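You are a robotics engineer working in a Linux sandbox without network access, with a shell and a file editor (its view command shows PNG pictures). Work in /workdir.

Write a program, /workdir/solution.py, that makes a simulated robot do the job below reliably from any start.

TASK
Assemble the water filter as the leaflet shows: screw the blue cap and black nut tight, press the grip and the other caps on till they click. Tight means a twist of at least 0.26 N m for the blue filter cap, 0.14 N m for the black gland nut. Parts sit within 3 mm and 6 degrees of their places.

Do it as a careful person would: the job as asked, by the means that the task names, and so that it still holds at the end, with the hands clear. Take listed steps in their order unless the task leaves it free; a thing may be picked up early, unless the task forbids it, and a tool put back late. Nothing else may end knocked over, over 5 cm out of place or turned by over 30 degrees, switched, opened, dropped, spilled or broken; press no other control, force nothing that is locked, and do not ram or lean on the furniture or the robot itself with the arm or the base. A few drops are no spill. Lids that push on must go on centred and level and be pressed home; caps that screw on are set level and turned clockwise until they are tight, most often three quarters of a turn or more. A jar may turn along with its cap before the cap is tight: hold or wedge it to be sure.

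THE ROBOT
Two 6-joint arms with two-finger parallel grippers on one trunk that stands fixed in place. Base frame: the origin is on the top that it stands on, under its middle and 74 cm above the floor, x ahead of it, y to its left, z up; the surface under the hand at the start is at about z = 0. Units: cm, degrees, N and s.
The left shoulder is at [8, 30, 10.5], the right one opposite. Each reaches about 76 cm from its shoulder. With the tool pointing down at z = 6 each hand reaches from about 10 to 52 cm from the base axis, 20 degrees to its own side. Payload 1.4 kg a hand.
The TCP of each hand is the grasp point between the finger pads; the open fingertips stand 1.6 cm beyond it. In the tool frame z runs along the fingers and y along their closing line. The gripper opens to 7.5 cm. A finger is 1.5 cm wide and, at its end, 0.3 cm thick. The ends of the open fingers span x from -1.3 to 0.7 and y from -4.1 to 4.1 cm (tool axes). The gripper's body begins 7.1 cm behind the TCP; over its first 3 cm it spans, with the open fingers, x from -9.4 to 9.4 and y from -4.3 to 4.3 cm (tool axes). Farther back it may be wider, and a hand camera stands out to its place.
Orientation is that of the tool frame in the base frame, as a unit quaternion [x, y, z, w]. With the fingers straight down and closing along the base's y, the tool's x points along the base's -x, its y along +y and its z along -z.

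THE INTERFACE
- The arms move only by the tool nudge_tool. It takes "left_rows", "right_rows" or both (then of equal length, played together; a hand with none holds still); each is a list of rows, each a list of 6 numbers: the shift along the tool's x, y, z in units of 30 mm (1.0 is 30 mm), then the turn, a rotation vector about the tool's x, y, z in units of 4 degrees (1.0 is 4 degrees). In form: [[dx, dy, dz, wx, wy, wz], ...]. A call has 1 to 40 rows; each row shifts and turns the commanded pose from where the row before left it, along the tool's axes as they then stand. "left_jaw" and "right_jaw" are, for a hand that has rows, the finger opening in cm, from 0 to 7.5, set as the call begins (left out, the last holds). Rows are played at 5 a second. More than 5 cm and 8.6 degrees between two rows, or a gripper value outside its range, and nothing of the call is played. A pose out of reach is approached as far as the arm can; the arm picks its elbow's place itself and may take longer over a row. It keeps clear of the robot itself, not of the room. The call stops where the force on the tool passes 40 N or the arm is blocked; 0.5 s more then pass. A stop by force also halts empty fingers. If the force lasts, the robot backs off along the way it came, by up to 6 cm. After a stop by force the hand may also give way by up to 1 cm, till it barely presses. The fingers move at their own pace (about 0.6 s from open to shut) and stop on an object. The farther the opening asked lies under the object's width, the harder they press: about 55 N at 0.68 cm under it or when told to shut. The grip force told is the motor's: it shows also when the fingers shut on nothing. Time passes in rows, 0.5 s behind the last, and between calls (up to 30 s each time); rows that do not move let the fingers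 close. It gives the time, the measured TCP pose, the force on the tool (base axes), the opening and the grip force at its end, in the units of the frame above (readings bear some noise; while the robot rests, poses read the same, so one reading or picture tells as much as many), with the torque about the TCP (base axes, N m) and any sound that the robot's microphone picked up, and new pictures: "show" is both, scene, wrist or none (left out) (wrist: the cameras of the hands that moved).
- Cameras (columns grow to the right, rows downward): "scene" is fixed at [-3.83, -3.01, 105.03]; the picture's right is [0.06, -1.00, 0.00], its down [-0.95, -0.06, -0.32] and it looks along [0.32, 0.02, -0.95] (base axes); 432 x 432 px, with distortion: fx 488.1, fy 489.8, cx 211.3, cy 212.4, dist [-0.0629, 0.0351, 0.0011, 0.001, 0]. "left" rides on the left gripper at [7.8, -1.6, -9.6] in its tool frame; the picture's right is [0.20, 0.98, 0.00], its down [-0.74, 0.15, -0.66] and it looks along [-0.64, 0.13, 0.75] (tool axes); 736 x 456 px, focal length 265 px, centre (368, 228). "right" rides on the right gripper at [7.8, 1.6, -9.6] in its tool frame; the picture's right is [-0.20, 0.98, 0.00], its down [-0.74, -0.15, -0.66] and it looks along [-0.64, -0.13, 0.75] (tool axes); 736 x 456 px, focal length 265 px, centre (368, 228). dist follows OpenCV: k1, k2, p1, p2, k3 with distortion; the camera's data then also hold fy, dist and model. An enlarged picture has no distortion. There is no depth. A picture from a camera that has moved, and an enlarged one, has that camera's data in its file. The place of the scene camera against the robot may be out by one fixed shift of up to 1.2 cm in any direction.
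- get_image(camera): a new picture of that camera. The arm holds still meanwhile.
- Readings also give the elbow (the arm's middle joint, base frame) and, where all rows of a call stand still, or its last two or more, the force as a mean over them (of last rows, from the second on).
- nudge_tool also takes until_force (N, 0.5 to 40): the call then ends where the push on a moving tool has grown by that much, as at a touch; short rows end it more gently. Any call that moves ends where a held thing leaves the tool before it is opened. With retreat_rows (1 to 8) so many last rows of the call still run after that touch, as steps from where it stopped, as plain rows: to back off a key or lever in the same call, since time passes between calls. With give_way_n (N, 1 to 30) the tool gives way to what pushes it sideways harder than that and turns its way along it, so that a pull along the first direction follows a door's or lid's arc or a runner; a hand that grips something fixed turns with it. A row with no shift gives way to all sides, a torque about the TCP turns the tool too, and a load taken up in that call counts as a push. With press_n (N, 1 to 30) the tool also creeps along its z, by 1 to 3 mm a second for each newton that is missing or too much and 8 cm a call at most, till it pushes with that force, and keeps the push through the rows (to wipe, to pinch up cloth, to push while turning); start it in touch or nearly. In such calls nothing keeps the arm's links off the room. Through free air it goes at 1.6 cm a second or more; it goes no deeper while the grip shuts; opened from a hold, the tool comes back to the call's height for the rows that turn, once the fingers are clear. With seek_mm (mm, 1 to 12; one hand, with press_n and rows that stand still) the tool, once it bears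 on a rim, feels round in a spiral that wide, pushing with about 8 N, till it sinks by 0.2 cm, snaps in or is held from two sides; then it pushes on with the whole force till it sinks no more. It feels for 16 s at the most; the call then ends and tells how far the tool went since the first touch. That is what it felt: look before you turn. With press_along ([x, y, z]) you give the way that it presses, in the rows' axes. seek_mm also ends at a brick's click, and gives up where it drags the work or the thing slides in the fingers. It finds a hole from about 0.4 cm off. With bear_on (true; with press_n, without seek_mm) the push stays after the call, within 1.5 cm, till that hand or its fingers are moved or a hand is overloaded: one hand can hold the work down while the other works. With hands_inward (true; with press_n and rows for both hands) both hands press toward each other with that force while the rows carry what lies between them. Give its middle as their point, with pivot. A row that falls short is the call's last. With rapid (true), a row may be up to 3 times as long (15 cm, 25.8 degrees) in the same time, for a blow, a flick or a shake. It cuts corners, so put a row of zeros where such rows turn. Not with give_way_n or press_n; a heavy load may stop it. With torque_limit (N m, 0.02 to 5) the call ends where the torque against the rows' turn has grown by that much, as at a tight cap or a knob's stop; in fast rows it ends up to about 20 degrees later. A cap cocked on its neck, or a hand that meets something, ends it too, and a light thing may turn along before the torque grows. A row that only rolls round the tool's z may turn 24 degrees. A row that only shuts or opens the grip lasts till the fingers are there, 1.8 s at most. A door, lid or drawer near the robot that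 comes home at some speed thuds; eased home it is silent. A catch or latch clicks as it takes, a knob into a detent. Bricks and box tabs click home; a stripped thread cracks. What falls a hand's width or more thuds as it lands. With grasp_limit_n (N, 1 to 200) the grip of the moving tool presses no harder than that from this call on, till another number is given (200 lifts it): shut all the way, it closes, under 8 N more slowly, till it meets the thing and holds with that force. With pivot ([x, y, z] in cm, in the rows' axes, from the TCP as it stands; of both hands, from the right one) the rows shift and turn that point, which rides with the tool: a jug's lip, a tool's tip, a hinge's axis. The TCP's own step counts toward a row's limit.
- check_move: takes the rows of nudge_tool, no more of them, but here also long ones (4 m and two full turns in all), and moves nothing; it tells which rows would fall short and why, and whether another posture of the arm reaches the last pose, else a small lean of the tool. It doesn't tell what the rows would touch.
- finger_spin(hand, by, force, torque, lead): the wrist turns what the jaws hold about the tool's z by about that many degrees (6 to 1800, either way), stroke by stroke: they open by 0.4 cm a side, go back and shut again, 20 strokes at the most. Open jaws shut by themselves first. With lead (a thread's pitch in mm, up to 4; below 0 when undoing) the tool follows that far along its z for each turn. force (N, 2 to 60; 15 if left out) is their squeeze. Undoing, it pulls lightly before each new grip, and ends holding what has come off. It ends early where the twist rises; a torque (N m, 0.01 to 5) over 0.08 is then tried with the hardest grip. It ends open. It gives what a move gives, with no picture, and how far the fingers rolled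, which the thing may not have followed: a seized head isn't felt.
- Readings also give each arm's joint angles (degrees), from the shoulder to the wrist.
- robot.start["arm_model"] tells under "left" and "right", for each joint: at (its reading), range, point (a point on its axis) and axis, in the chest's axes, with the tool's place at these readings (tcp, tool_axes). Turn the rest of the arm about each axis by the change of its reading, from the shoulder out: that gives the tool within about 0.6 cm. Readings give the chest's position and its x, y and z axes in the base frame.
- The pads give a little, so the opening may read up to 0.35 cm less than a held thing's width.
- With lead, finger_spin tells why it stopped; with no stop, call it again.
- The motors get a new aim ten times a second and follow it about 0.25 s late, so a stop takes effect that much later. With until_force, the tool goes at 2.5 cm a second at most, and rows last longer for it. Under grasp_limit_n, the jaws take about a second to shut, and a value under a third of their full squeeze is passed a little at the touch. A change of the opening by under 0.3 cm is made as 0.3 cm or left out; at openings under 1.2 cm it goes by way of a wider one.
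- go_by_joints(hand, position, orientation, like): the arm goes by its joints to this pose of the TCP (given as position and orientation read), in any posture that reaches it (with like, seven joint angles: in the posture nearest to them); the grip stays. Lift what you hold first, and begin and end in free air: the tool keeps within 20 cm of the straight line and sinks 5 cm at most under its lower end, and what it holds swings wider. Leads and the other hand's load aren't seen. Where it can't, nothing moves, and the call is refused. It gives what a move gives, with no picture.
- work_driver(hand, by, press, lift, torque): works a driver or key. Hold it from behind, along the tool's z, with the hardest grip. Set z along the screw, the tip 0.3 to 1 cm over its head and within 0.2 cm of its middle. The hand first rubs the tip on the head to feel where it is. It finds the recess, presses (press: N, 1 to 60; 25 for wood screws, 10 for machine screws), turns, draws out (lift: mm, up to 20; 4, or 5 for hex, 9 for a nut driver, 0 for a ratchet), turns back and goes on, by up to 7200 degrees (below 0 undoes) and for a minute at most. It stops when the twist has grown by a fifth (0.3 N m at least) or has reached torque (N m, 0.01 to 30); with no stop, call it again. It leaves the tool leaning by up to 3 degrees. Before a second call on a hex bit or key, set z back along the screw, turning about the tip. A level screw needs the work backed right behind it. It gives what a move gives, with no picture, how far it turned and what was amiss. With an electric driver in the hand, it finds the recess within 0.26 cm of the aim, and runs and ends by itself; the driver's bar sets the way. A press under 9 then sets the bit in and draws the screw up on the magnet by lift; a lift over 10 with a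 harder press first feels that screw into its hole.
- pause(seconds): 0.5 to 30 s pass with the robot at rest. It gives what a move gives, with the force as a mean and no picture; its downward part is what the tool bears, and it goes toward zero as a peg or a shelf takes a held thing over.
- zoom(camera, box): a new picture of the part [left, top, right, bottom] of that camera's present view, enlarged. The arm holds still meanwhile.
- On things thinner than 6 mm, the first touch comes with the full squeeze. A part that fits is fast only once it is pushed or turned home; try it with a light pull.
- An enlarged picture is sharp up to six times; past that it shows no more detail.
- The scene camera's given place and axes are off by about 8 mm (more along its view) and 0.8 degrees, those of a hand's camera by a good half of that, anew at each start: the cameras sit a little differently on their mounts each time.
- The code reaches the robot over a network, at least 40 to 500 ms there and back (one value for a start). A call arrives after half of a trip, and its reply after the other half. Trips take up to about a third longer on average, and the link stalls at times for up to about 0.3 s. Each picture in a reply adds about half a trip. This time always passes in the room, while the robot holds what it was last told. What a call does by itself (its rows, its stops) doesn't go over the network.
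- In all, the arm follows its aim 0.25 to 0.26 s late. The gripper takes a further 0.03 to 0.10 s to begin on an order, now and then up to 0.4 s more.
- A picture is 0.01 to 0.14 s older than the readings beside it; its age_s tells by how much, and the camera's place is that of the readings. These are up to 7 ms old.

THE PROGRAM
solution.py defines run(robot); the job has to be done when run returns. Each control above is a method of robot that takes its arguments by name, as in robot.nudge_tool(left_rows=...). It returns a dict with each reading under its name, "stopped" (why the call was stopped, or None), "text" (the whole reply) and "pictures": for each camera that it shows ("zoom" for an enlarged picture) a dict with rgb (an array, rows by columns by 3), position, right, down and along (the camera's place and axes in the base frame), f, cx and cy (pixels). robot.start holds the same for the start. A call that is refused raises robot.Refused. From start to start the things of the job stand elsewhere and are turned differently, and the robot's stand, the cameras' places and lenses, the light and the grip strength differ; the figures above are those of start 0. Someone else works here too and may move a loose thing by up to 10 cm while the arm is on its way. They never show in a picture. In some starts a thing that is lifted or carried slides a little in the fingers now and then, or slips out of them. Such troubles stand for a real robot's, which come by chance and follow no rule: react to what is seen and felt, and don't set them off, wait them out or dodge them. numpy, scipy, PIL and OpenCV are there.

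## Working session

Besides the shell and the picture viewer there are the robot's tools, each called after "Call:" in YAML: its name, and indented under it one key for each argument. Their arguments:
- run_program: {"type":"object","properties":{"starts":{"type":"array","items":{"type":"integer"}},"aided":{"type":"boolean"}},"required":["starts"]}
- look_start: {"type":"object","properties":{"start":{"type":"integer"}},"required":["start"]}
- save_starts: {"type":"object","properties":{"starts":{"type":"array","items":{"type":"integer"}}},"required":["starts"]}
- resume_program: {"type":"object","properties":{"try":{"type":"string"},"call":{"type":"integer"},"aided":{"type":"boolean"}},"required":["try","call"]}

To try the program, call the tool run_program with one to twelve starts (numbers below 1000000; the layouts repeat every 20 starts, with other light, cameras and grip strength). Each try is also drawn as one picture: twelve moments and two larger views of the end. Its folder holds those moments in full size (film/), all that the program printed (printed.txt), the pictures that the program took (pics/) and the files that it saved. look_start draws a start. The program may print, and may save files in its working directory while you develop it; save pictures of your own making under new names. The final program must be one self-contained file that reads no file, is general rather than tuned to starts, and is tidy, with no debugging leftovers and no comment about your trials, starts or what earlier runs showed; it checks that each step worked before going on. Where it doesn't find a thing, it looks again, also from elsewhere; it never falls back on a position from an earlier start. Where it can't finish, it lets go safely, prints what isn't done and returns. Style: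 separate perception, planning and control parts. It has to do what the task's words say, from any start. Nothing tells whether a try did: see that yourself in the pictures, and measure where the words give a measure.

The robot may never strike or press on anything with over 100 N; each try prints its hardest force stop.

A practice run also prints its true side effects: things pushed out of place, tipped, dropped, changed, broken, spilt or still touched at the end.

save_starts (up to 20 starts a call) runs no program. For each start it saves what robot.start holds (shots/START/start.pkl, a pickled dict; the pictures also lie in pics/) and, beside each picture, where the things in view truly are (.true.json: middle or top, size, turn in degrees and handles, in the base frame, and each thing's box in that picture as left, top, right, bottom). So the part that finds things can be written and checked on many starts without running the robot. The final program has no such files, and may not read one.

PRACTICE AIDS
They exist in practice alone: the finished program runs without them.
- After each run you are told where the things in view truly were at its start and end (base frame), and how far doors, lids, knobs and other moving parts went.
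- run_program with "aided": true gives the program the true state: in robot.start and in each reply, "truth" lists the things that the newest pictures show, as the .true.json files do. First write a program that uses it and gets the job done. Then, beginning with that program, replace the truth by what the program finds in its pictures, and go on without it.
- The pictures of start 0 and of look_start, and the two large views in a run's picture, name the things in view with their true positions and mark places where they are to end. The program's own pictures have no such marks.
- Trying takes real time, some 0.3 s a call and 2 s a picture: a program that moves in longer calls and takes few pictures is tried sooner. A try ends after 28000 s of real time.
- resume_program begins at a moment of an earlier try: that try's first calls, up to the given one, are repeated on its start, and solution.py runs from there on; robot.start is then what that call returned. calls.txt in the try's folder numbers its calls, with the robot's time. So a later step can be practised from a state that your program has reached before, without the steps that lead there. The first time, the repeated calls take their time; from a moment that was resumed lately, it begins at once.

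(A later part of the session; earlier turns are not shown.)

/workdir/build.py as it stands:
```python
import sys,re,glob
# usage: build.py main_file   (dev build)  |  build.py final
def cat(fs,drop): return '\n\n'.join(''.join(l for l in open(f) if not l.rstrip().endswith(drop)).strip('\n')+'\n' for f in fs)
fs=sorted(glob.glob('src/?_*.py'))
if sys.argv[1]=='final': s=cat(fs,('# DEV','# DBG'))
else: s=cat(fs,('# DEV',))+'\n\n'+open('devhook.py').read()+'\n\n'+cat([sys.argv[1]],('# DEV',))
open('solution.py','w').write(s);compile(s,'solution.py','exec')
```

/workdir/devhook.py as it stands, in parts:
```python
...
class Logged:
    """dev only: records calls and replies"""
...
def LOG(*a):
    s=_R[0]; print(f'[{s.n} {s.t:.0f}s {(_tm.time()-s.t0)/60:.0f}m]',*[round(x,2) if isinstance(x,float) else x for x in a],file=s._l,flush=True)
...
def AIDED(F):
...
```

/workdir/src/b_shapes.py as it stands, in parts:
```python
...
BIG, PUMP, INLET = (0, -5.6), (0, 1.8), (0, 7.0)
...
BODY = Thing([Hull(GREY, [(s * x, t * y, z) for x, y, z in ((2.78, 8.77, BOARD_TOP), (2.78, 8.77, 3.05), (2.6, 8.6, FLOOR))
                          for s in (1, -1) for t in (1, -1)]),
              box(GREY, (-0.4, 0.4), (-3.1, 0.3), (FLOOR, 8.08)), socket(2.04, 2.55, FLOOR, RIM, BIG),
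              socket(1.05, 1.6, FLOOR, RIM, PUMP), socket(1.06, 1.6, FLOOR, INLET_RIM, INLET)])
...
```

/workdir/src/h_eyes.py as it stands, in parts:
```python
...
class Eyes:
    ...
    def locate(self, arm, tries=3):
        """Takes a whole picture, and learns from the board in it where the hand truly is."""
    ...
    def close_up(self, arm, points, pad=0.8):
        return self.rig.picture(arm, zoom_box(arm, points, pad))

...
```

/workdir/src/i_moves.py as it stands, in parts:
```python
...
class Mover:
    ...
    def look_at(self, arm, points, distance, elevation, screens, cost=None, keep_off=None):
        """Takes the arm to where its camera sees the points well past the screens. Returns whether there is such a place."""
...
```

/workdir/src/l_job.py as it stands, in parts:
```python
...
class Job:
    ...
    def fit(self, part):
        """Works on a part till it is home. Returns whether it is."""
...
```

```bash
cd /workdir && cat src/e_motion.py src/g_grasp.py
```

```text
from src.d_arm import *  # DEV
# =====================================================================================================================
# PLANNING: free paths
# =====================================================================================================================

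LIMIT_MARGIN = 1.5 * DEG
FREE_AIR, PATH_MARGIN = 1.2, 2.0
UPPER_ARM, FINGERS_FROM = 5, 28


class Trouble(Exception):
    """A step did not work."""


def clearance(balls, things, other=None):
    """The least gap between each row of balls and the things, or the balls of the other arm."""
    moving = balls[:, UPPER_ARM:]
    least = np.full(len(balls), 9.0)
    for thing in things:
        local = apply(inv(thing.T), moving[..., :3])
        for solid in thing.solids:
            near = np.linalg.norm(local - solid.centre, axis=-1) - moving[..., 3] < solid.bound + 4
            if near.any():
                np.minimum.at(least, np.nonzero(near)[0], solid.gap(local[near]) - moving[..., 3][near])
    own = balls[:, 16:, None], balls[:, None, :UPPER_ARM]
    pairs = [own] if other is None else [own, (balls[:, :, None], other[None, None])]
    for a, b in pairs:
        least = np.minimum(least, (np.linalg.norm(a[..., :3] - b[..., :3], axis=-1) - a[..., 3] - b[..., 3]).min((1, 2)))
    return least


def between(a, b, step=2 * DEG):
    return np.linspace(a, b, max(2, math.ceil(np.abs((b - a) * [1, 1, 1, 0.7, 0.7, 0.5]).max() / step) + 1))


def line(A, B, step=0.5, turn=2 * DEG):
    """Poses on the straight way from A to B, without A."""
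    twist = twist_between(A, B)
    n = max(1, math.ceil(max(norm(twist[:3]) / step, norm(twist[3:]) / turn)))
    return np.array([twisted(A, twist * (k + 1) / n, A[:3, 3]) for k in range(n)])


def arc(T, centre, turn, rise=0.0):
    """Poses that swing T about an upright axis, without T."""
    shares = np.linspace(0, 1, int(abs(turn) / (3 * DEG)) + 2)[1:]
    return np.array([twisted(T, np.r_[UP * rise, UP * turn] * share, centre) for share in shares])


def way_out(arm, q, things):
    """Postures that lead from q straight out into free air. Only q, if it is there already or has no such way."""
    T, ways = arm.true_poses(q[None])[0], [(-math.inf, q[None])]
    if clearance(arm.balls(q[None]), things)[0] < FREE_AIR:
        for direction in [UP] if arm.held else [unit(UP - T[:3, 2]), UP, -T[:3, 2]]:
            way, leeway = arm.postures([shifted(T, by * direction) for by in np.arange(0.5, 12, 0.5)])
            room = clearance(arm.balls(way), things)
            count = np.argmax(room > FREE_AIR + 0.3) + 1
            if room[count - 1] > FREE_AIR and leeway[:count].min() > -0.5 * DEG:
                ways.append((room[:count].min() - 0.01 * count, np.vstack([q, way[:count]])))
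    return max(ways, key=lambda pair: pair[0])[1]


def find_path(arm, goal, things, other):
    """Postures from the present one to the goal that keep clear of everything, or None."""
    def room(q):
        return clearance(arm.balls(q), things, other)

    ends = np.array([arm.q, goal])
    tight = np.minimum(room(ends) - 0.15, PATH_MARGIN)

    def free(a, b):
        q = between(a, b)
        need = np.minimum(PATH_MARGIN, (tight + 4 * np.abs(q[:, None] - ends).max(2)).min(1))
        return bool(np.all(room(q) >= need))

    if free(*ends):
        return between(*ends)
    rng = np.random.default_rng(0)
    raised = np.array([shifted(T, UP * h) @ pose(R=rot(-Y * p * DEG)) for T in arm.true_poses(ends)
                       for h in (2, 4, 7, 11, 16) for p in (0, 12, 25, 40)])
    q, leeway = arm.postures(raised)
    mixed = ends[0] + rng.random((260, 1)) * (ends[1] - ends[0]) + rng.normal(size=(260, 6)) * rng.uniform(0.1, 0.7, (260, 1))
    vias = np.vstack([q[leeway > LIMIT_MARGIN], mixed[arm.chain.leeway(mixed) > LIMIT_MARGIN]])
    vias = vias[room(vias) > PATH_MARGIN]
    nodes = np.vstack([ends, vias])
    cost = np.linalg.norm((nodes[:, None] - nodes) * [1, 1, 1, 0.8, 0.8, 0.6], axis=2) + 0.15
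    checked = set()
    for _ in range(400):
        total, before = dijkstra(cost, indices=0, return_predecessors=True)
        if total[1] > 1e5:
            break
        route = [1]
        while route[-1]:
            route.append(before[route[-1]])
        legs = list(zip(route[:0:-1], route[-2::-1]))
        for leg in legs:
            if leg not in checked and not free(nodes[leg[0]], nodes[leg[1]]):
                cost[leg] = cost[leg[::-1]] = 1e6
                break
            checked.add(leg)
        else:
            return np.vstack([between(nodes[a], nodes[b])[k > 0:] for k, (a, b) in enumerate(legs)])
    return None


# =====================================================================================================================
# CONTROL: the robot's calls
# =====================================================================================================================

def rows_along(start, poses, step, turn):
    """Rows of nudge_tool that lead through the poses, no longer than step (cm) and turn (degrees) on the way to each."""
    poses = [start, *poses]
    moves = np.array([twist_between(A, B) for A, B in zip(poses, poses[1:])])
    effort = np.maximum(np.linalg.norm(moves[:, :3], axis=1) / step, np.linalg.norm(moves[:, 3:], axis=1) / (turn * DEG))
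    marks = np.r_[0, np.cumsum(effort + 1e-9)]
    pace = np.ones(math.ceil(marks[-1]) + (marks[-1] > 2))
    pace[[0, -1]] = 0.5
    rows, now = [], start
    for mark in np.cumsum(pace) / pace.sum() * marks[-1]:
        k = min(np.searchsorted(marks, mark, side="right"), len(moves)) - 1
        T = twisted(poses[k], moves[k] * (mark - marks[k]) / (marks[k + 1] - marks[k]), poses[k][:3, 3])
        local = inv(now) @ T
        rows.append([*map(float, local[:3, 3] / 3), *map(float, rotvec(local[:3, :3]) / (4 * DEG))])
        now = T
    return rows


STILL = [0.0] * 6


class Rig:
    """Sends the robot's calls and keeps both arms' readings up to date."""

    def __init__(self, robot):
        self.robot = robot
        self.arms = {side: Arm(robot.start, side) for side in ("left", "right")}
        self.reply = robot.start
        self.clicked = False

    def other(self, arm):
        return self.arms["left" if arm.side == "right" else "right"]

    def call(self, name, **arguments):
        try:
            self.reply = getattr(self.robot, name)(**arguments)
        except self.robot.Refused as refusal:
            raise Trouble(f"the robot refused {name}: {refusal}") from refusal
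        self.clicked |= any(word in str(self.reply.get("heard")) for word in ("snap", "click"))
        if "left_position" in self.reply:
            for arm in self.arms.values():
                arm.read(self.reply)
        return self.reply

    def play(self, arm, rows, jaw=None, **options):
        """Plays rows with one hand. Returns why the call was stopped, or None."""
        if jaw is not None:
            options[arm.side + "_jaw"] = float(np.clip(jaw, 0, 7.5))
        for k in range(0, len(rows), 40):
            stopped = self.call("nudge_tool", **{arm.side + "_rows": rows[k:k + 40]}, **options)["stopped"]
            if stopped:
                return stopped
        return None

    def follow(self, arm, postures, step=4.2, turn=7.6, bearing=False, **options):
        """Plays a path. A hand that is bearing on something goes on from its last aim, not from where it is."""
        poses = arm.chain.forward(postures)[0]
        stopped = self.play(arm, rows_along(arm.aim if bearing else arm.reading, poses, step, turn), **options)
        arm.aim = arm.reading if stopped else poses[-1]
        return stopped

    def through(self, arm, poses, step=2.0, turn=5.0, **options):
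        """Moves the hand through true poses."""
        q, leeway = arm.postures(poses)
        if leeway.min() < min(-1.0 * DEG, arm.postures(arm.T[None])[1][0] - 0.5 * DEG):
            raise Trouble(f"the {arm.side} hand can't reach along its way")
        return self.follow(arm, q, step, turn, **options)

    def straight(self, arm, goal, step=2.0, turn=5.0, **options):
        return self.through(arm, line(arm.T, goal, 1.0, 4 * DEG), step, turn, **options)

    def jaw(self, arm, opening, **options):
        self.play(arm, [STILL] * 3, opening, **options)

    def picture(self, arm, box=None):
        """A view of the hand's camera, whole or enlarged."""
        if box is None:
            picture = self.call("get_image", camera=arm.side)["pictures"][arm.side]
        else:
            picture = self.call("zoom", camera=arm.side, box=[int(round(b)) for b in box])["pictures"]["zoom"]
        arm.note(camera_pose(picture) @ inv(arm.told_mount))
        return View(picture, arm.T @ arm.mount, arm.gains)
from src.f_look import *  # DEV
# =====================================================================================================================
# PLANNING: grasps
# =====================================================================================================================

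PAD, TIP = np.array([0, 0, 1.3]), np.array([0.5, 0, 1.6])
SPINS = np.array([pose(R=rot(UP * a * DEG)) for a in range(0, 360, 10)])
HOVER, STANDOFF, JAW_ROOM, RELEASE_ROOM = 0.7, 4.0, 2.4, 1.0


def grasp(part, lean, height=None):
    """The part's pose in the tool frame, with the fingers leaning from its axis by so many degrees."""
    R = rot(Y * (math.pi + lean * DEG))
    return pose(PAD - R[:, 2] * (part.grip_at if height is None else height), R)


def grasps(part):
    """Ways to hold a part, each with a cost. A ring is held by its wall, with its hole to either side."""
    if part.wall:
        return [(shifted(grasp(part, lean, 0.5 + abs(lean) / 110), Y * side * (part.radius - part.wall / 2)), abs(lean) / 12)
                for lean in range(-10, 26, 5) for side in (1, -1)]
    best = 5 if part.mirror else 17
    return [(grasp(part, lean), abs(lean - best) / 20) for lean in range(-10, 66, 5)]


def between_pads(part, in_hand, meant):
    """The part's pose in the tool frame once the closing fingers have centred it."""
    axis, held = unit(in_hand[:3, 2] * (1, 0, 1)), apply(in_hand, UP * part.grip_at)
    return aligned(meant, (held[0], meant[1, 3], held[2]) - axis * part.grip_at, axis)


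def backed_off(T, by):
    """Hand poses drawn back, half along the fingers and half upward."""
    T = np.array(T)
    T[..., :3, 3] += by * unit(UP - T[..., :3, 2])
    return T


def raised(T, by):
    T = np.array(T)
    T[..., 2, 3] += by
    return T


def comfort(arm, ways, gap, things, least=0.12):
    """Rates ways (n x k poses of the hand) by joint leeway, free room and reach across; -inf where one isn't passable."""
    score, n = np.full(len(ways), -np.inf), np.arange(len(ways))
    q, leeway = arm.postures(ways[:, 0])
    room = np.full(len(ways), 9.0)
    for k in range(ways.shape[1]):
        if k:
            q, more = arm.postures(ways[n, k])
            leeway = np.minimum(leeway, more)
        n, q, leeway, room = (a[leeway > 2 * LIMIT_MARGIN] for a in (n, q, leeway, room))
        if not len(n):
            return score
        balls = arm.balls(q, gap, load=False)
        room = np.minimum(room, np.minimum(clearance(balls, things), clearance(balls[:, :FINGERS_FROM], things) - 0.5))
    across = np.maximum(q[:, 0] / DEG - 50, 0) / 25
    score[n] = np.where(room > least, np.minimum(leeway / DEG, 15) / 10 + 1.5 * np.minimum(room, 1) - across, -np.inf)
    return score


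def release_height(part, in_hand):
    """How low the part's foot can go before the fingertips come down on what takes it."""
    if part.rest:
        return part.seat
    tips = apply(inv(in_hand), [(0.62, 0, 1.6), (-0.55, 0, 1.6)])[:, 2].min()
    return max(part.seat, part.entry + 0.2 - tips)


def fitting_scores(arm, part, in_hand, things):
    """Rates each spin of the part about its axis for putting it in its place."""
    low = release_height(part, in_hand)
    levels = [low, (low + part.over) / 2, max(part.over, low) + HOVER + 0.8]
    ways = np.stack([pose((*part.site, z)) @ SPINS @ inv(in_hand) for z in levels], axis=1)
    ways = np.concatenate([ways, backed_off(ways[:, :1], 3.0)], axis=1)
    return comfort(arm, ways, part.width + RELEASE_ROOM, things, 0.05)


def handling_scores(arm, part, poses, in_hand, things):
    """Rates each of many poses for taking the part up from it, or setting it down in it, with this grasp."""
    hands = poses @ inv(in_hand)
    ways = np.stack([hands, backed_off(hands, 1.5), backed_off(hands, STANDOFF), raised(hands, 3.0)], axis=1)
    return comfort(arm, ways, min(part.width + JAW_ROOM, 7.5), things)


@dataclass
class Plan:
    """A way to get hold of a part: the arm, the part's pose in its tool frame, and the hand's pose."""

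    score: float = -np.inf
    arm: Arm = None
    in_hand: np.ndarray = None
    hand: np.ndarray = None

    def __bool__(self):
        return bool(self.score > -np.inf)

    def __lt__(self, other):
        return self.score < other.score


def tried_in_vain(part, hands):
    """A cost for each pose of the hand that is turned like one that has failed on the part."""
    return sum(2.0 * ((hands[:, :3, :3] * missed[:3, :3]).sum((1, 2)) > 1 + 2 * math.cos(35 * DEG)) for missed in part.misses)


def picking_plan(arm, part, T, in_hand, things):
    hands = T @ SPINS @ inv(in_hand)
    scores = handling_scores(arm, part, T @ SPINS, in_hand, things) - tried_in_vain(part, hands)
    return Plan(scores.max(), arm, in_hand, hands[scores.argmax()])


def direct_plan(arms, part, T, things):
    """The best grasp with which one hand can both take the part from the pose T and put it in its place."""
    best = Plan()
    for arm, (in_hand, cost) in itertools.product(arms, grasps(part)):
        plan = picking_plan(arm, part, T, in_hand, things)
        if plan:
            plan.score += fitting_scores(arm, part, in_hand, things).max() - cost
            best = max(best, plan)
    return best


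def free_spots(arm, part, things, count=12):
    """Places on the board or the table with room for the part, between the arm and the pump body."""
    room = math.hypot(part.radius, part.height / 2) + 1.2
    disc = np.array([(r * math.cos(a), r * math.sin(a), 0.5) for r in (0, room / 2, room) for a in np.arange(12) * 30 * DEG])
    spots = np.array([(x, y, z) for x, z in ((-13.5, 0), (-2.5, BOARD_TOP), (3, BOARD_TOP), (8.5, BOARD_TOP))
                      for y in range(-38, 39, 4) if not z or over_board(np.array([x, y])) > room - 1])
    spots = spots[np.min([thing.gap(spots[:, None] + disc) for thing in things], axis=(0, 2)) > 0.45]
    handy = 0.6 * apply(arm.work, arm.chain.points[0]) * (0.2, 1, 0)
    return spots[np.argsort(np.linalg.norm(spots - handy, axis=1) - 3 * spots[:, 2])[:count]]


def laid(part, spots, lean):
    """Poses in which the part touches the top at each spot, leaning by so many degrees toward each bearing."""
    T = pose(R=rot(Y * lean * DEG))
    T = shifted(T, -part.middle(T) * (1, 1, 0) - UP * apply(T, part.corners)[:, 2].min())
    return np.concatenate([pose(spot) @ SPINS @ T for spot in spots])


def lean_of(in_hand):
    return math.degrees(math.atan2(-in_hand[0, 2], -in_hand[2, 2]))


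def setting_plan(arms, arm, part, in_hand, things):
    """Where to set a held part down so that the next grasp is a better one: upright if it can be, else on its side.

    Returns a rating, the pose in which to let go and the pose into which the part then settles."""
    spots, held = free_spots(arm, part, things), lean_of(in_hand)
    sign, steady = math.copysign(1, held), math.degrees(math.atan2(part.width, part.height)) - 18
    for rest in ((0, 90 * sign) if abs(held) > 40 else (0,)) if len(spots) else ():
        settled = laid(part, spots, rest)
        leans = [rest + sign * off for off in range(0, 31, 10) if off <= max(steady, 0) and -50 < held - rest - sign * off < 70]
        if not leans:
            continue
        poses = np.array([laid(part, spots, lean) for lean in leans])
        scores = np.array([handling_scores(arm, part, each, in_hand, things) - abs(lean - rest) / 12
                           for lean, each in zip(leans, poses)])
        if rest:
            scores += np.max([handling_scores(arm, part, settled @ SPINS[18 * (lean * sign < 0)], grasp(part, lean), things)
                              - abs(lean) / 8 for lean in (-50, -45, 45, 55, 60, 65)], axis=0)
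        for _ in range(4):
            level, k = np.unravel_index(scores.argmax(), scores.shape)
            if scores[level, k] > -np.inf and (rest or direct_plan(arms, part, settled[k], things)):
                return scores[level, k], poses[level, k], settled[k]
            scores.reshape(len(leans), len(spots), -1)[:, k // len(SPINS)] = -np.inf
    return -np.inf, None, None


def any_setting(arm, part, in_hand, things):
    """A pose in which the held part can be let go on a free spot, however it then falls; or None."""
    spots = free_spots(arm, part, things)
    if not len(spots):
        return None
    poses = np.concatenate([laid(part, spots, lean_of(in_hand) - pitch) for pitch in (0, 20, 40)])
    scores = handling_scores(arm, part, poses, in_hand, things) + poses[:, 2, 2]
    return poses[scores.argmax()] if scores.max() > -np.inf else None


def turning_plan(arms, part, things):
    """The best grasp for taking up a part that has to be set down once more before it can be put in."""
    best = Plan()
    for height in (part.grip_at, part.grip_at - 0.45, part.grip_at + 0.45):
        for arm, sign in itertools.product(arms, (1, -1)):
            plans = (picking_plan(arm, part, part.T, grasp(part, sign * lean, height), things) for lean in range(0, 181, 5))
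            for plan in itertools.islice(filter(None, plans), 0, 5, 2):
                plan.score += setting_plan(arms, arm, part, plan.in_hand, things)[0]
                best = max(best, plan)
        if best:
            break
    return best


def pushing_plan(arms, part, things):
    """The best way to press on top of a part in its place with the fingertips."""
    best, face = Plan(), apply(part.T, UP * part.shoulder)
    upright = pose((*(part.site if part.wall else face[:2]), face[2] - part.shoulder + part.radius * math.sin(tilt(part.T))))
    for arm, lean in itertools.product(arms, range(10, 46, 5)):
        in_hand = shifted(grasp(part, lean, part.shoulder), TIP - PAD)
        hands = upright @ SPINS @ inv(in_hand)
        ways = np.stack([raised(hands, z) for z in (0, 1, 3)], axis=1)
        scores = comfort(arm, ways, part.straddle, things, 0.05) - tried_in_vain(part, hands)
        best = max(best, Plan(scores.max() - lean / 20, arm, in_hand, hands[scores.argmax()]))
    return best


def stroke_plan(arms, part, things):
    """The grasp with which a hand can turn a cap the farthest clockwise in one stroke, and how far that is."""
    best, reach = Plan(), 0
    for arm in arms:
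        for lean in range(0, 36, 5):
            in_hand = grasp(part, lean)
            hands = pose((*part.site, part.rest)) @ SPINS @ inv(in_hand)
            ways = np.stack([hands, raised(hands, part.seat - part.rest), backed_off(hands, 2.5)], axis=1)
            free = comfort(arm, ways, part.width + RELEASE_ROOM, things, 0.1) > -np.inf
            for k in np.flatnonzero(free):
                steps = min(int(np.argmin(np.r_[np.roll(free, -k - 1)[::-1], False])) - 1, 19)
                score = steps - abs(lean - 10) / 6
                if score > best.score and steps > 2:
                    best, reach = Plan(score, arm, in_hand, hands[k]), steps * 10 * DEG
    return best, reach
```

```bash
cd /workdir && cat src/g_spot.py
```

```text
from src.g_grasp import *  # DEV
# =====================================================================================================================
# PERCEPTION: making out the board, the leaflet and loose parts in pictures
# =====================================================================================================================

BOARD_COLOUR = np.array([0.84, 1.0, 0.98])
ATTITUDES = [pose(R=rot(UP * bearing * DEG) @ rot(Y * lean * DEG))
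             for lean in (0, 26, 50, 90, 132, 180) for bearing in range(0, 360, 30 if lean % 180 else 360)]


def grid(xs, ys, z):
    return np.stack([*np.meshgrid(xs, ys), np.full((len(ys), len(xs)), float(z))], axis=-1)


def shown(view, points, screens):
    """The pixels of points, and whether the view shows each past the screens."""
    pixels, far = view.project(points), np.linalg.norm(points - view.eye, axis=-1)
    seen = view.inside(pixels) & ((points - view.eye) @ view.T[:3, 2] > 3)
    seen[seen] = cast(screens, view.eye, unit(points[seen] - view.eye))[0] > far[seen] - 0.2
    return pixels, seen


def best_cover(scenes, points, rating, pattern, yaws):
    """Lays the views out on a level grid of 1 cm, and finds the pose at which a pattern matches their rated colours best."""
    layout = np.zeros(points.shape[:2], np.float32)
    for view, screens in scenes:
        pixels, seen = shown(view, points, screens)
        colours = view.lookup(cv2.blur(view.rgb, (3, 3)), pixels) * view.gains + 10.0
        layout += seen * rating(*np.moveaxis(colours, -1, 0)) / (1 + (np.linalg.norm(points - view.eye, axis=-1) / 55) ** 4)
    found, offsets = [], grid(np.arange(-52, 53.0), np.arange(-52, 53.0), 0)
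    for yaw in yaws:
        match = cv2.filter2D(layout, -1, np.float32(pattern(offsets @ rot(UP * yaw))), borderType=cv2.BORDER_CONSTANT)
        found.append((match.max(), pose(points[np.unravel_index(match.argmax(), match.shape)] * (1, 1, 0), rot(UP * yaw))))
    return max(found, key=lambda pair: pair[0])[1]


def board_guess(scenes):
    """The pose of the board's middle, but for half a turn."""
    def greenness(r, g, b):
        return np.clip(np.minimum(g - r, 2.5 * g - 1.5 * r - b) / (r + g + b) / 0.025, -1, 1)

    def pattern(offsets):
        beyond = (np.abs(offsets) - (10.5, 44, 9)).max(-1)
        return np.where(beyond < 0, 1, -0.6 * (beyond < 6))

    return best_cover(scenes, grid(np.arange(0, 75.0), np.arange(-85, 75.0), BOARD_TOP), greenness, pattern,
                      np.arange(-90, 90, 2) * DEG)


def leaflet_fit(scenes):
    """Fits the leaflet, starting from where its pale foot meets the table behind the board."""
    def paleness(r, g, b):
        return np.clip(np.minimum((b / r - 0.8) / 0.08, (b / g - 0.84) / 0.04 - 12 * np.maximum(g / r - b / g - 0.05, 0) / 0.5), -1, 1)

    def pattern(offsets):
        x, beside = offsets[..., 0], np.abs(offsets[..., 1]) - 21
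        return np.where((x > 0) & (beside < 0), 1.0, -1.0 - 2 * (x > 0)) * (np.abs(x) < 3.5) * (beside < 3)

    guess = best_cover(scenes, grid(np.arange(10, 38.0), np.arange(-40, 41.0), 0), paleness, pattern, np.arange(-20, 21, 2) * DEG)
    return best_fit([LEAFLET.at(guess)], scenes, guess[:3, 3], spread((0.6, 1.0, 0.05), (0.3, 0.3, 1.5)))


def white_balance(view, screens):
    """The gains that give the board its true colour in this view."""
    pixels, seen = shown(view, grid(np.arange(-6, 13.0), np.arange(-42, 43.0), BOARD_TOP), [BOARD, BODY] + screens)
    colours = view.lookup(view.rgb, pixels[seen]) + 1.0
    return BOARD_COLOUR / np.median(colours / colours[:, 1:2], axis=0) if seen.sum() > 50 else view.gains


def open_ground(view, ground, others, step=4):
    """For each pixel, the height at which it shows the ground (board, table or leaflet); nan where other things show."""
    pixels = grid(*(np.arange(step / 2, n, step) for n in view.size), 0)[..., :2]
    rays = view.rays(pixels.reshape(-1, 2))
    far, colour, which = cast(ground + others, view.eye, rays)
    height = view.eye[2] + np.minimum(far, 99) * rays[:, 2]
    free = (which >= 0) & (which < len(ground)) & (far < 65) & ((which > 0) | (height < BOARD_TOP + 0.01))
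    return cv2.resize(np.where(free, height, np.nan).reshape(pixels.shape[:2]), tuple(view.size), interpolation=cv2.INTER_NEAREST)


def patches(view, part, ground):
    """The middles of free-standing patches of the part's colour that are about its size, the likeliest first."""
    small, free = np.ones((3, 3), np.uint8), ground < BOARD_TOP + part.height + 1
    mask = cv2.morphologyEx(np.uint8(alike(view.labels, part.colour) & free), cv2.MORPH_OPEN, small)
    count, index, stats, middles = cv2.connectedComponentsWithStats(cv2.morphologyEx(mask, cv2.MORPH_CLOSE, small))
    rims = np.where(index > 0, 0, cv2.dilate(np.uint16(index), small, iterations=2))
    free[:2] = free[-2:] = free[:, :2] = free[:, -2:] = False
    cut = np.bincount(rims[~free], minlength=count) / np.maximum(np.bincount(rims.ravel(), minlength=count), 1)
    found = []
    for area, pixel, share in zip(stats[1:, cv2.CC_STAT_AREA], middles[1:], cut[1:]):
        depth = (view.on_level(pixel, 2.5) - view.eye) @ view.T[:3, 2]
        size = area * (depth / view.f) ** 2 * (view.rays(pixel) @ view.T[:3, 2]) / (math.pi * part.radius ** 2)
        if share < (0.2 if part.colour in (GREY, DARK) else 0.4) and 0.2 < size < 1.5 + 1.2 * part.height / part.radius:
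            found.append((abs(math.log(size / 1.2)) + 2 * share, pixel))
    return [pixel for _, pixel in sorted(found, key=lambda pair: pair[0])]


def rested(part, T, eye, level):
    """The pose T, slid along the line of sight till the part's lowest point is at that level."""
    sight = part.middle(T) - eye
    return shifted(T, sight * (level - apply(T, part.corners)[:, 2].min()) / min(sight[2], -1e-3))


def rest_poses(part, view, pixel, things):
    """The poses in which the part could lie, clear of the things, and show its colour at that pixel. Each with its level."""
    poses = []
    for T, mark, level in itertools.product(ATTITUDES, part.marks or (part.height / 2,), (0, BOARD_TOP)):
        axis = T[:3, 2]
        T = shifted(T, view.on_level(pixel, level + axis[2] * mark - (part.corners @ T[2, :3]).min()) - axis * mark)
        inside = over_board(part.middle(T))
        if (axis[2] > -0.1 or not part.reversible) and (inside > -1.5 if level else -24 < inside < 1.5):
            poses.append((T, level))
    cores = np.array([apply(T, UP * np.linspace(0.1, 0.9, 5)[:, None] * part.height) for T, _ in poses]).reshape(-1, 5, 3)
    room = np.min([thing.gap(cores) for thing in things], axis=(0, 2))
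    return [each for each, gap in zip(poses, room) if gap > 0.05 * part.height]


def free_leans(part):
    """The tilts at which the part lies still on a flat top."""
    outline = np.vstack([solid.profile for solid in part.solids])
    hull = ConvexHull(np.vstack([outline, outline * (-1, 1)]))
    faces = [np.arccos(-np.clip(normal[1], -1, 1)) for normal, (i, j) in zip(hull.equations, hull.simplices)
             if norm(hull.points[i] - hull.points[j]) > 0.7 * min(part.radius, part.height)]
    return np.array(faces)


def can_rest(part, T, things, slack):
    """Whether the part lies flat, or would run into one of the things if it fell a little farther."""
    if np.abs(free_leans(part) - tilt(T)).min() < slack * 12 * DEG:
        return True
    rim = apply(T, part.corners)
    foot = rim[rim[:, 2].argmin()]
    rim = rim[rim[:, 2] > foot[2] + 0.4]
    fallen = (rim - foot) @ rot(unit(np.cross(UP, part.middle(T) - foot)) * slack * 25 * DEG).T + foot
    return any(thing.gap(fallen).min() + 0.2 < min(thing.gap(rim).min(), 0.2) for thing in things)


def evidence(fit):
    """The length of the picture's edges that a fit explains, less what it expects in vain; and its outline's length."""
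    explained, length = 0.0, 0.0
    for outline in fit.outlines():
        miss, clear = outline.measure(1.0)
        step = outline.colour_step(outline.pixels, outline.normals, outline.colours, 2.8)
        share = 1 / (np.linalg.norm(outline.pixels[:, None] - outline.pixels, axis=2) < 2.6).sum(1)
        explained += share @ (np.where((np.abs(miss) < 1.2) & (clear > 0.15), 0.9 + clear, -1.4) + step)
        length += share.sum()
    return explained if length else -math.inf, length


def levelled(part, T):
    """The pose T, turned about the part's middle till it stands straight, on its foot or on its head."""
    axis = UP * np.sign(T[2, 2])
    return aligned(T, part.middle(T) - axis * part.height / 2, axis)


def make_out(part, scene, poses, props):
    """Fits the part to a close view, starting from each of the poses. Returns the fit that the view bears out best."""
    view, others = scene
    middle, size = part.middle(poses[0][0]), math.hypot(part.radius, part.height / 2)
    coarse, fine = ([(view.without_grain(grain, middle), others)] for grain in (size / 14, max(part.grain, size / 40)))

    def trial(T, level, straight, scenes, shift, lean):
        T = rested(part, levelled(part, T) if straight else T, view.eye, level)
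        return Fit([part.thing(T)], scenes, part.middle(T), part_spread(T, (shift, shift, 0.1), 0.4 if straight else lean))

    def worth(fit, straight):
        explained, length = evidence(fit)
        if straight:
            return explained + (1.0 if part.grain else 0.2) * length
        return explained - 0.8 * length * (not can_rest(part, fit.T, props, 0.6))

    best = []
    for straight in (True, False):
        fits = [(trial(T, level, straight, coarse, 0.25 * size, 8).search(0, 250, 5 if straight else 2), level)
                for T, level in poses if straight == (abs(T[2, 2]) > 0.998)]
        fits.sort(key=lambda pair: -pair[0].score)
        for keep, scenes, shift, lean in ((12, coarse, 0.1 * size, 7), (6, fine, 0.05 * size, 4), (2, fine, 0.03 * size, 2)):
            starts = [(fit.T, level) for fit, level in fits[:keep]]
            starts += [(part.flipped(T), level) for T, level in starts[:1] if not part.reversible]
            fits = [(trial(T, level, straight, scenes, shift, lean).search(1, 400).refine(), level) for T, level in starts]
            fits.sort(key=lambda pair: -worth(pair[0], straight))
        best += [(worth(fit, straight), fit) for fit, _ in fits[:1]]
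    return max(best, key=lambda each: each[0])[1]


def convincing(part, fit, least):
    """Whether a fit scores at least so much, and the part's colour fills its outline and ends there."""
    view, others = fit.scenes[0]
    corners = view.project(apply(fit.T, part.corners))
    margin = 0.2 * np.ptp(corners, axis=0)
    pixels = grid(*np.linspace(corners.min(0) - margin, corners.max(0) + margin, 40).T, 0)[..., :2].reshape(-1, 2)
    pixels = pixels[view.inside(pixels)]
    _, colour, which = cast([part.thing(fit.T)] + others, view.eye, view.rays(pixels))
    face, around = (which == 0) & (colour > OTHER), (which > 0) & ((colour == GREEN) | (colour == WOOD))
    own, sure = face & (colour == part.colour), fit.support > 0.8
    if (fit.score < least or fit.support < 0.52 or fit.points < 45 or min(face.sum(), around.sum()) < 20
            or view.inside(corners).mean() < (0.4 if sure else 0.65)):
        return False
    labels, light = view.lookup(view.labels, pixels), view.lookup(view.rgb, pixels).max(1)
    filled, spilt = alike(labels, colour), alike(labels, part.colour)
    if part.colour == DARK:
        shade = light / np.percentile(light[around], 75)
        filled, spilt = (filled & (shade < 0.85)) | (shade < 0.5), spilt & (shade < 0.85)
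    LOG("   looks", filled[face].mean(), spilt[around].mean())  # DBG
    return (filled[face].mean() > (0.35 if sure else 0.6) and filled[own].sum() >= 0.25 * own.sum()
            and spilt[around].mean() < (0.5 if sure else 0.25))
```

```bash
cd /workdir && cat > m6.py <<'EOF'
def run(robot):
    F=Job(Logged(robot)); Logged.most=260; AIDED(F); P={p.name:p for p in F.bench.parts}; ball=P['valve ball']
    def peep(tag,arms):
        for arm in arms:
            pts=np.array([(PUMP[0]+x,PUMP[1]+y,4.1) for x,y in ((.6,0),(-.6,0),(0,.6),(0,-.6))])
            if F.mover.look_at(arm,pts,(19,34),(86.5,90),[BODY]):
                F.eyes.locate(arm)
                v=F.eyes.close_up(arm,np.array([(*PUMP,4.0),(*PUMP,11)]),1.8)
                LOG('peep',tag,arm.side,v.eye)
                _pk.dump((tag,arm.side,v.rgb,v.f,v.centre,v.T,v.gains),open(f'peep_{tag}.pkl','wb'))
                return arm
            LOG('no view',arm.side)
    peep('empty',F.arms)
    F.fit(ball); peep('ball',F.arms); LOG('END')
EOF
python build.py m6.py
```

```text
(no output)
```

Call:
run_program:
  starts: [500,501,503,505,508,510,514,400]

```text
start 500: the program ran to its end; ended at 53 s after 31 calls; force stops 0; side effects: none; picture: runs/027_start500/film.png
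truly, at the start (base frame, cm): cream ceramic cartridge middle [49.4, -0.1, 4.6], turned -33.0 degrees; black carbon core middle [42.8, -32.0, 6.4], turned -90.0 degrees; red gasket middle [30.8, -23.0, 2.6], turned -90.0 degrees; mesh strainer middle [22.3, 26.1, 1.9], turned 99.0 degrees; steel valve ball middle [29.8, 10.0, 3.1], turned -90.0 degrees; pump piston middle [42.8, 11.0, 7.1], turned -90.0 degrees; blue filter cap middle [22.6, -22.1, 3.1], turned -160.0 degrees; orange dust cap middle [52.7, -30.5, 1.0], turned 100.0 degrees; yellow inlet cap middle [40.1, 34.0, 3.6], turned -39.0 degrees; black gland nut middle [50.8, 31.3, 0.9], turned -83.0 degrees; red palm grip middle [48.6, 20.2, 2.0], turned -18.0 degrees; filter pump body middle [33.8, -6.0, 6.3], turned -90.0 degrees; water filter board middle [36.8, -6.0, 1.8], turned -90.0 degrees; water filter leaflet middle [63.6, -6.2, 13.3], turned -89.0 degrees
truly, at the end (base frame, cm): cream ceramic cartridge middle [49.4, -0.1, 4.6], turned -33.0 degrees; black carbon core middle [42.8, -32.0, 6.4], turned -90.0 degrees; red gasket middle [30.8, -23.0, 2.6], turned -90.0 degrees; mesh strainer middle [22.3, 26.1, 1.9], turned 99.0 degrees; steel valve ball middle [33.8, -4.2, 4.1], turned -65.0 degrees; pump piston middle [42.8, 11.0, 7.1], turned -90.0 degrees; blue filter cap middle [22.6, -22.1, 3.1], turned -160.0 degrees; orange dust cap middle [52.7, -30.5, 1.0], turned 100.0 degrees; yellow inlet cap middle [40.1, 34.0, 3.6], turned -39.0 degrees; black gland nut middle [50.8, 31.3, 0.9], turned -83.0 degrees; filter pump body middle [33.8, -6.0, 6.3], turned -90.0 degrees; water filter board middle [36.8, -6.0, 1.8], turned -90.0 degrees; water filter leaflet middle [63.6, -6.2, 13.3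], turned -89.0 degrees

start 501: the program ran to its end; ended at 56 s after 34 calls; force stops 0; side effects: none; picture: runs/027_start501/film.png
truly, at the start (base frame, cm): cream ceramic cartridge middle [38.4, -14.5, 6.1], turned -30.0 degrees; black carbon core middle [42.8, -27.0, 6.4], turned -90.0 degrees; red gasket middle [30.8, -18.0, 2.6], turned -90.0 degrees; mesh strainer middle [23.0, 13.2, 1.9], turned 7.0 degrees; steel valve ball middle [29.8, 15.0, 3.1], turned -90.0 degrees; pump piston middle [42.8, 16.0, 7.1], turned -90.0 degrees; blue filter cap middle [20.8, -18.7, 3.1], turned 159.0 degrees; orange dust cap middle [46.8, -32.9, 2.5], turned 134.0 degrees; yellow inlet cap middle [28.6, 35.2, 3.6], turned 121.0 degrees; black gland nut middle [27.0, 27.8, 2.4], turned 47.0 degrees; red palm grip middle [46.2, 23.9, 2.7], turned -68.0 degrees; filter pump body middle [33.8, -1.0, 6.3], turned -90.0 degrees; water filter leaflet middle [60.6, -7.3, 13.3], turned -87.0 degrees; water filter board middle [36.8, -1.0, 1.8], turned -90.0 degrees; green hiking shorts middle [22.9, -69.3, 3.3], its own corners (two of the hem, then the upper outer ends) [[18.1, -68.3, 0.1], [18.7, -80.0, 0.1], [29.6, -81.4, 0.5], [32.2, -66.5, 0.3]], the middle of its top edge [25.0, -76.9, 0.1], 19% lying open
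truly, at the end (base frame, cm): cream ceramic cartridge middle [38.4, -14.5, 6.1], turned -30.0 degrees; black carbon core middle [42.8, -27.0, 6.4], turned -90.0 degrees; red gasket middle [30.8, -18.0, 2.6], turned -90.0 degrees; mesh strainer middle [23.0, 13.2, 1.9], turned 7.0 degrees; steel valve ball middle [33.8, 0.8, 4.1], turned -111.0 degrees; pump piston middle [42.8, 16.0, 7.1], turned -90.0 degrees; blue filter cap middle [20.8, -18.7, 3.1], turned 159.0 degrees; orange dust cap middle [46.8, -32.9, 2.5], turned 134.0 degrees; yellow inlet cap middle [28.6, 35.2, 3.6], turned 121.0 degrees; black gland nut middle [27.0, 27.8, 2.4], turned 47.0 degrees; red palm grip middle [46.2, 23.9, 2.7], turned -68.0 degrees; filter pump body middle [33.8, -1.0, 6.3], turned -90.0 degrees; water filter board middle [36.8, -1.0, 1.8], turned -90.0 degrees; water filter leaflet middle [60.6, -7.3, 13.3], turned -87.0 degrees

start 503: the program ran to its end; ended at 50 s after 32 calls; force stops 0; side effects: none; picture: runs/027_start503/film.png
truly, at the start (base frame, cm): cream ceramic cartridge middle [51.4, -12.5, 4.3], turned 97.0 degrees; black carbon core middle [42.8, -27.0, 6.4], turned -90.0 degrees; red gasket middle [30.8, -18.0, 2.6], turned -90.0 degrees; mesh strainer middle [35.4, 32.7, 3.4], turned 48.0 degrees; steel valve ball middle [29.8, 15.0, 3.1], turned -90.0 degrees; pump piston middle [42.8, 16.0, 7.1], turned -90.0 degrees; blue filter cap middle [24.0, -29.9, 3.9], turned -35.0 degrees; orange dust cap middle [42.8, -39.8, 2.5], turned -22.0 degrees; yellow inlet cap middle [49.4, 32.8, 2.7], turned 64.0 degrees; black gland nut middle [23.4, 17.6, 0.9], turned 84.0 degrees; red palm grip middle [24.2, 29.7, 1.2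], turned 88.0 degrees; filter pump body middle [33.8, -1.0, 6.3], turned -90.0 degrees; water filter board middle [36.8, -1.0, 1.8], turned -90.0 degrees; water filter leaflet middle [63.5, 0.3, 13.3], turned -93.0 degrees; green hiking shorts middle [22.9, -69.3, 3.3], its own corners (two of the hem, then the upper outer ends) [[18.1, -68.3, 0.1], [18.7, -80.0, 0.1], [29.6, -81.4, 0.5], [32.2, -66.5, 0.3]], the middle of its top edge [25.0, -76.9, 0.1], 19% lying open
truly, at the end (base frame, cm): cream ceramic cartridge middle [51.4, -12.5, 4.3], turned 97.0 degrees; black carbon core middle [42.8, -27.0, 6.4], turned -90.0 degrees; red gasket middle [30.8, -18.0, 2.6], turned -90.0 degrees; mesh strainer middle [35.4, 32.7, 3.4], turned 48.0 degrees; steel valve ball middle [33.8, 0.8, 4.1], turned 100.0 degrees; pump piston middle [42.8, 16.0, 7.1], turned -90.0 degrees; blue filter cap middle [24.0, -29.9, 3.9], turned -35.0 degrees; orange dust cap middle [42.8, -39.8, 2.5], turned -22.0 degrees; yellow inlet cap middle [49.4, 32.8, 2.7], turned 64.0 degrees; filter pump body middle [33.8, -1.0, 6.3], turned -90.0 degrees; water filter board middle [36.8, -1.0, 1.8], turned -90.0 degrees; water filter leaflet middle [63.5, 0.3, 13.3], turned -93.0 degrees

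start 505: the program ran to its end; ended at 54 s after 34 calls; force stops 0; side effects: none; picture: runs/027_start505/film.png
truly, at the start (base frame, cm): cream ceramic cartridge middle [46.4, -7.2, 6.1], turned 119.0 degrees; black carbon core middle [42.8, -42.0, 6.4], turned -90.0 degrees; red gasket middle [30.8, -33.0, 2.6], turned -90.0 degrees; mesh strainer middle [29.7, -3.4, 3.4], turned -162.0 degrees; steel valve ball middle [29.8, 0.0, 3.1], turned -90.0 degrees; pump piston middle [42.8, 1.0, 7.1], turned -90.0 degrees; blue filter cap middle [22.4, -22.2, 3.1], turned 30.0 degrees; orange dust cap middle [32.2, -57.2, 2.5], turned -136.0 degrees; yellow inlet cap middle [22.7, 1.7, 2.1], turned -17.0 degrees; black gland nut middle [46.4, 24.6, 2.4], turned -7.0 degrees; red palm grip middle [52.4, 10.4, 1.2], turned 160.0 degrees; filter pump body middle [33.8, -16.0, 6.3], turned -90.0 degrees; water filter board middle [36.8, -16.0, 1.8], turned -90.0 degrees; water filter leaflet middle [63.9, -15.8, 13.3], turned -93.0 degrees
truly, at the end (base frame, cm): cream ceramic cartridge middle [46.4, -7.2, 6.1], turned 119.0 degrees; black carbon core middle [42.8, -42.0, 6.4], turned -90.0 degrees; red gasket middle [30.8, -33.0, 2.6], turned -90.0 degrees; mesh strainer middle [29.7, -3.4, 3.4], turned -162.0 degrees; steel valve ball middle [33.8, -14.2, 4.1], turned 142.0 degrees; pump piston middle [42.8, 1.0, 7.1], turned -90.0 degrees; blue filter cap middle [22.4, -22.2, 3.1], turned 30.0 degrees; orange dust cap middle [32.2, -57.2, 2.5], turned -135.0 degrees; yellow inlet cap middle [22.7, 1.7, 2.1], turned -17.0 degrees; black gland nut middle [46.4, 24.6, 2.4], turned -7.0 degrees; red palm grip middle [52.4, 10.4, 1.2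], turned 160.0 degrees; filter pump body middle [33.8, -16.0, 6.3], turned -90.0 degrees; water filter board middle [36.8, -16.0, 1.8], turned -90.0 degrees; water filter leaflet middle [63.9, -15.8, 13.3], turned -93.0 degrees

start 508: the program ran to its end; ended at 64 s after 33 calls; force stops 0; side effects: none; picture: runs/027_start508/film.png
truly, at the start (base frame, cm): cream ceramic cartridge middle [38.7, -25.0, 6.1], turned 57.0 degrees; black carbon core middle [37.8, -42.0, 6.4], turned -90.0 degrees; red gasket middle [25.8, -33.0, 2.6], turned -90.0 degrees; steel valve ball middle [24.8, 0.0, 3.1], turned -90.0 degrees; pump piston middle [37.8, 1.0, 7.1], turned -90.0 degrees; blue filter cap middle [16.1, -21.1, 3.1], turned 172.0 degrees; yellow inlet cap middle [41.9, 11.0, 3.6], turned 102.0 degrees; black gland nut middle [19.0, 21.2, 0.9], turned -99.0 degrees; red palm grip middle [16.6, -5.7, 1.2], turned -165.0 degrees; water filter leaflet middle [55.6, -19.6, 13.3], turned -89.0 degrees; filter pump body middle [28.8, -16.0, 6.3], turned -90.0 degrees; water filter board middle [31.8, -16.0, 1.8], turned -90.0 degrees
truly, at the end (base frame, cm): cream ceramic cartridge middle [38.7, -25.0, 6.1], turned 57.0 degrees; black carbon core middle [37.8, -42.0, 6.4], turned -90.0 degrees; red gasket middle [25.8, -33.0, 2.6], turned -90.0 degrees; mesh strainer middle [23.8, 26.5, 3.4], turned -110.0 degrees; steel valve ball middle [28.8, -14.2, 4.1], turned -32.0 degrees; pump piston middle [37.8, 1.0, 7.1], turned -90.0 degrees; blue filter cap middle [16.1, -21.1, 3.1], turned 172.0 degrees; orange dust cap middle [26.6, -58.4, 2.5], turned 77.0 degrees; yellow inlet cap middle [41.9, 11.0, 3.6], turned 102.0 degrees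; black gland nut middle [19.0, 21.2, 0.9], turned -99.0 degrees; red palm grip middle [16.6, -5.7, 1.2], turned -165.0 degrees; filter pump body middle [28.8, -16.0, 6.3], turned -90.0 degrees; water filter board middle [31.8, -16.0, 1.8], turned -90.0 degrees; water filter leaflet middle [55.6, -19.6, 13.3], turned -89.0 degrees

start 510: the program ran to its end; ended at 53 s after 34 calls; force stops 0; side effects: none; picture: runs/027_start510/film.png
truly, at the start (base frame, cm): cream ceramic cartridge middle [40.6, -10.3, 6.1], turned 2.0 degrees; black carbon core middle [37.8, -37.0, 6.4], turned -90.0 degrees; red gasket middle [25.8, -28.0, 2.6], turned -90.0 degrees; mesh strainer middle [29.3, 13.3, 3.4], turned -90.0 degrees; pump piston middle [37.8, 6.0, 7.1], turned -90.0 degrees; blue filter cap middle [18.5, -36.6, 3.8], turned -167.0 degrees; orange dust cap middle [47.3, -41.0, 1.0], turned -70.0 degrees; yellow inlet cap middle [22.3, 18.9, 3.6], turned -86.0 degrees; black gland nut middle [39.6, 32.2, 2.4], turned 68.0 degrees; red palm grip middle [41.4, 11.8, 2.7], turned -108.0 degrees; filter pump body middle [28.8, -11.0, 6.3], turned -90.0 degrees; water filter board middle [31.8, -11.0, 1.8], turned -90.0 degrees; water filter leaflet middle [55.7, -9.8, 13.3], turned -91.0 degrees
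truly, at the end (base frame, cm): cream ceramic cartridge middle [40.6, -10.3, 6.1], turned 2.0 degrees; black carbon core middle [37.8, -37.0, 6.4], turned -90.0 degrees; red gasket middle [25.8, -28.0, 2.6], turned -90.0 degrees; mesh strainer middle [29.3, 13.3, 3.4], turned -90.0 degrees; steel valve ball middle [28.8, -9.2, 4.1], turned 21.0 degrees; pump piston middle [37.8, 6.0, 7.1], turned -90.0 degrees; blue filter cap middle [18.5, -36.6, 3.8], turned -167.0 degrees; orange dust cap middle [47.3, -41.0, 1.0], turned -70.0 degrees; yellow inlet cap middle [22.3, 18.9, 3.6], turned -86.0 degrees; black gland nut middle [39.6, 32.2, 2.4], turned 67.0 degrees; red palm grip middle [41.4, 11.8, 2.7], turned -108.0 degrees; filter pump body middle [28.8, -11.0, 6.3], turned -90.0 degrees; water filter board middle [31.8, -11.0, 1.8], turned -90.0 degrees; water filter leaflet middle [55.7, -9.8, 13.3], turned -91.0 degrees

start 514: the program ran to its end; ended at 54 s after 33 calls; force stops 0; side effects: none; picture: runs/027_start514/film.png
truly, at the start (base frame, cm): cream ceramic cartridge middle [36.1, -4.6, 6.1], turned -52.0 degrees; black carbon core middle [37.8, -32.0, 6.4], turned -90.0 degrees; red gasket middle [25.8, -23.0, 2.6], turned -90.0 degrees; mesh strainer middle [17.1, 18.4, 1.9], turned -4.0 degrees; steel valve ball middle [24.8, 10.0, 3.1], turned -90.0 degrees; pump piston middle [37.8, 11.0, 7.1], turned -90.0 degrees; blue filter cap middle [24.5, -34.0, 4.6], turned -34.0 degrees; orange dust cap middle [41.9, -36.3, 2.5], turned 123.0 degrees; yellow inlet cap middle [38.0, 26.1, 3.6], turned -110.0 degrees; black gland nut middle [26.6, 15.2, 2.4], turned -134.0 degrees; red palm grip middle [33.9, 35.5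, 2.7], turned -3.0 degrees; filter pump body middle [28.8, -6.0, 6.3], turned -90.0 degrees; water filter board middle [31.8, -6.0, 1.8], turned -90.0 degrees; water filter leaflet middle [57.4, -1.6, 13.3], turned -82.0 degrees
truly, at the end (base frame, cm): cream ceramic cartridge middle [36.1, -4.6, 6.1], turned -52.0 degrees; black carbon core middle [37.8, -32.0, 6.4], turned -90.0 degrees; red gasket middle [25.8, -23.0, 2.6], turned -90.0 degrees; mesh strainer middle [17.1, 18.4, 1.9], turned -4.0 degrees; steel valve ball middle [28.8, -4.2, 4.1], turned 167.0 degrees; pump piston middle [37.8, 11.0, 7.1], turned -90.0 degrees; blue filter cap middle [24.5, -34.0, 4.6], turned -34.0 degrees; orange dust cap middle [41.9, -36.3, 2.5], turned 123.0 degrees; yellow inlet cap middle [38.0, 26.1, 3.6], turned -110.0 degrees; black gland nut middle [26.6, 15.2, 2.4], turned -134.0 degrees; red palm grip middle [33.9, 35.5, 2.7], turned -3.0 degrees; filter pump body middle [28.8, -6.0, 6.3], turned -90.0 degrees; water filter board middle [31.8, -6.0, 1.8], turned -90.0 degrees; water filter leaflet middle [57.4, -1.6, 13.3], turned -82.0 degrees

start 400: the program ran to its end; ended at 50 s after 32 calls; force stops 0; side effects: none; picture: runs/027_start400/film.png
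truly, at the start (base frame, cm): cream ceramic cartridge middle [49.4, -0.1, 4.6], turned -33.0 degrees; black carbon core middle [42.8, -32.0, 6.4], turned -90.0 degrees; red gasket middle [30.8, -23.0, 2.6], turned -90.0 degrees; mesh strainer middle [22.3, 26.1, 1.9], turned 99.0 degrees; steel valve ball middle [29.8, 10.0, 3.1], turned -90.0 degrees; pump piston middle [42.8, 11.0, 7.1], turned -90.0 degrees; blue filter cap middle [22.6, -22.1, 3.1], turned -160.0 degrees; orange dust cap middle [52.7, -30.5, 1.0], turned 100.0 degrees; yellow inlet cap middle [40.1, 34.0, 3.6], turned -39.0 degrees; black gland nut middle [50.8, 31.3, 0.9], turned -83.0 degrees; red palm grip middle [48.6, 20.2, 2.0], turned -18.0 degrees; filter pump body middle [33.8, -6.0, 6.3], turned -90.0 degrees; water filter board middle [36.8, -6.0, 1.8], turned -90.0 degrees; water filter leaflet middle [63.6, -6.2, 13.3], turned -89.0 degrees
truly, at the end (base frame, cm): cream ceramic cartridge middle [49.4, -0.1, 4.6], turned -33.0 degrees; black carbon core middle [42.8, -32.0, 6.4], turned -90.0 degrees; red gasket middle [30.8, -23.0, 2.6], turned -90.0 degrees; mesh strainer middle [22.3, 26.1, 1.9], turned 99.0 degrees; steel valve ball middle [33.8, -4.2, 4.1], turned -127.0 degrees; pump piston middle [42.8, 11.0, 7.1], turned -90.0 degrees; blue filter cap middle [22.6, -22.1, 3.1], turned -160.0 degrees; orange dust cap middle [52.7, -30.5, 1.0], turned 100.0 degrees; yellow inlet cap middle [40.1, 34.0, 3.6], turned -39.0 degrees; black gland nut middle [50.8, 31.3, 0.9], turned -83.0 degrees; filter pump body middle [33.8, -6.0, 6.3], turned -90.0 degrees; water filter board middle [36.8, -6.0, 1.8], turned -90.0 degrees; water filter leaflet middle [63.6, -6.2,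 13.3], turned -89.0 degrees
```

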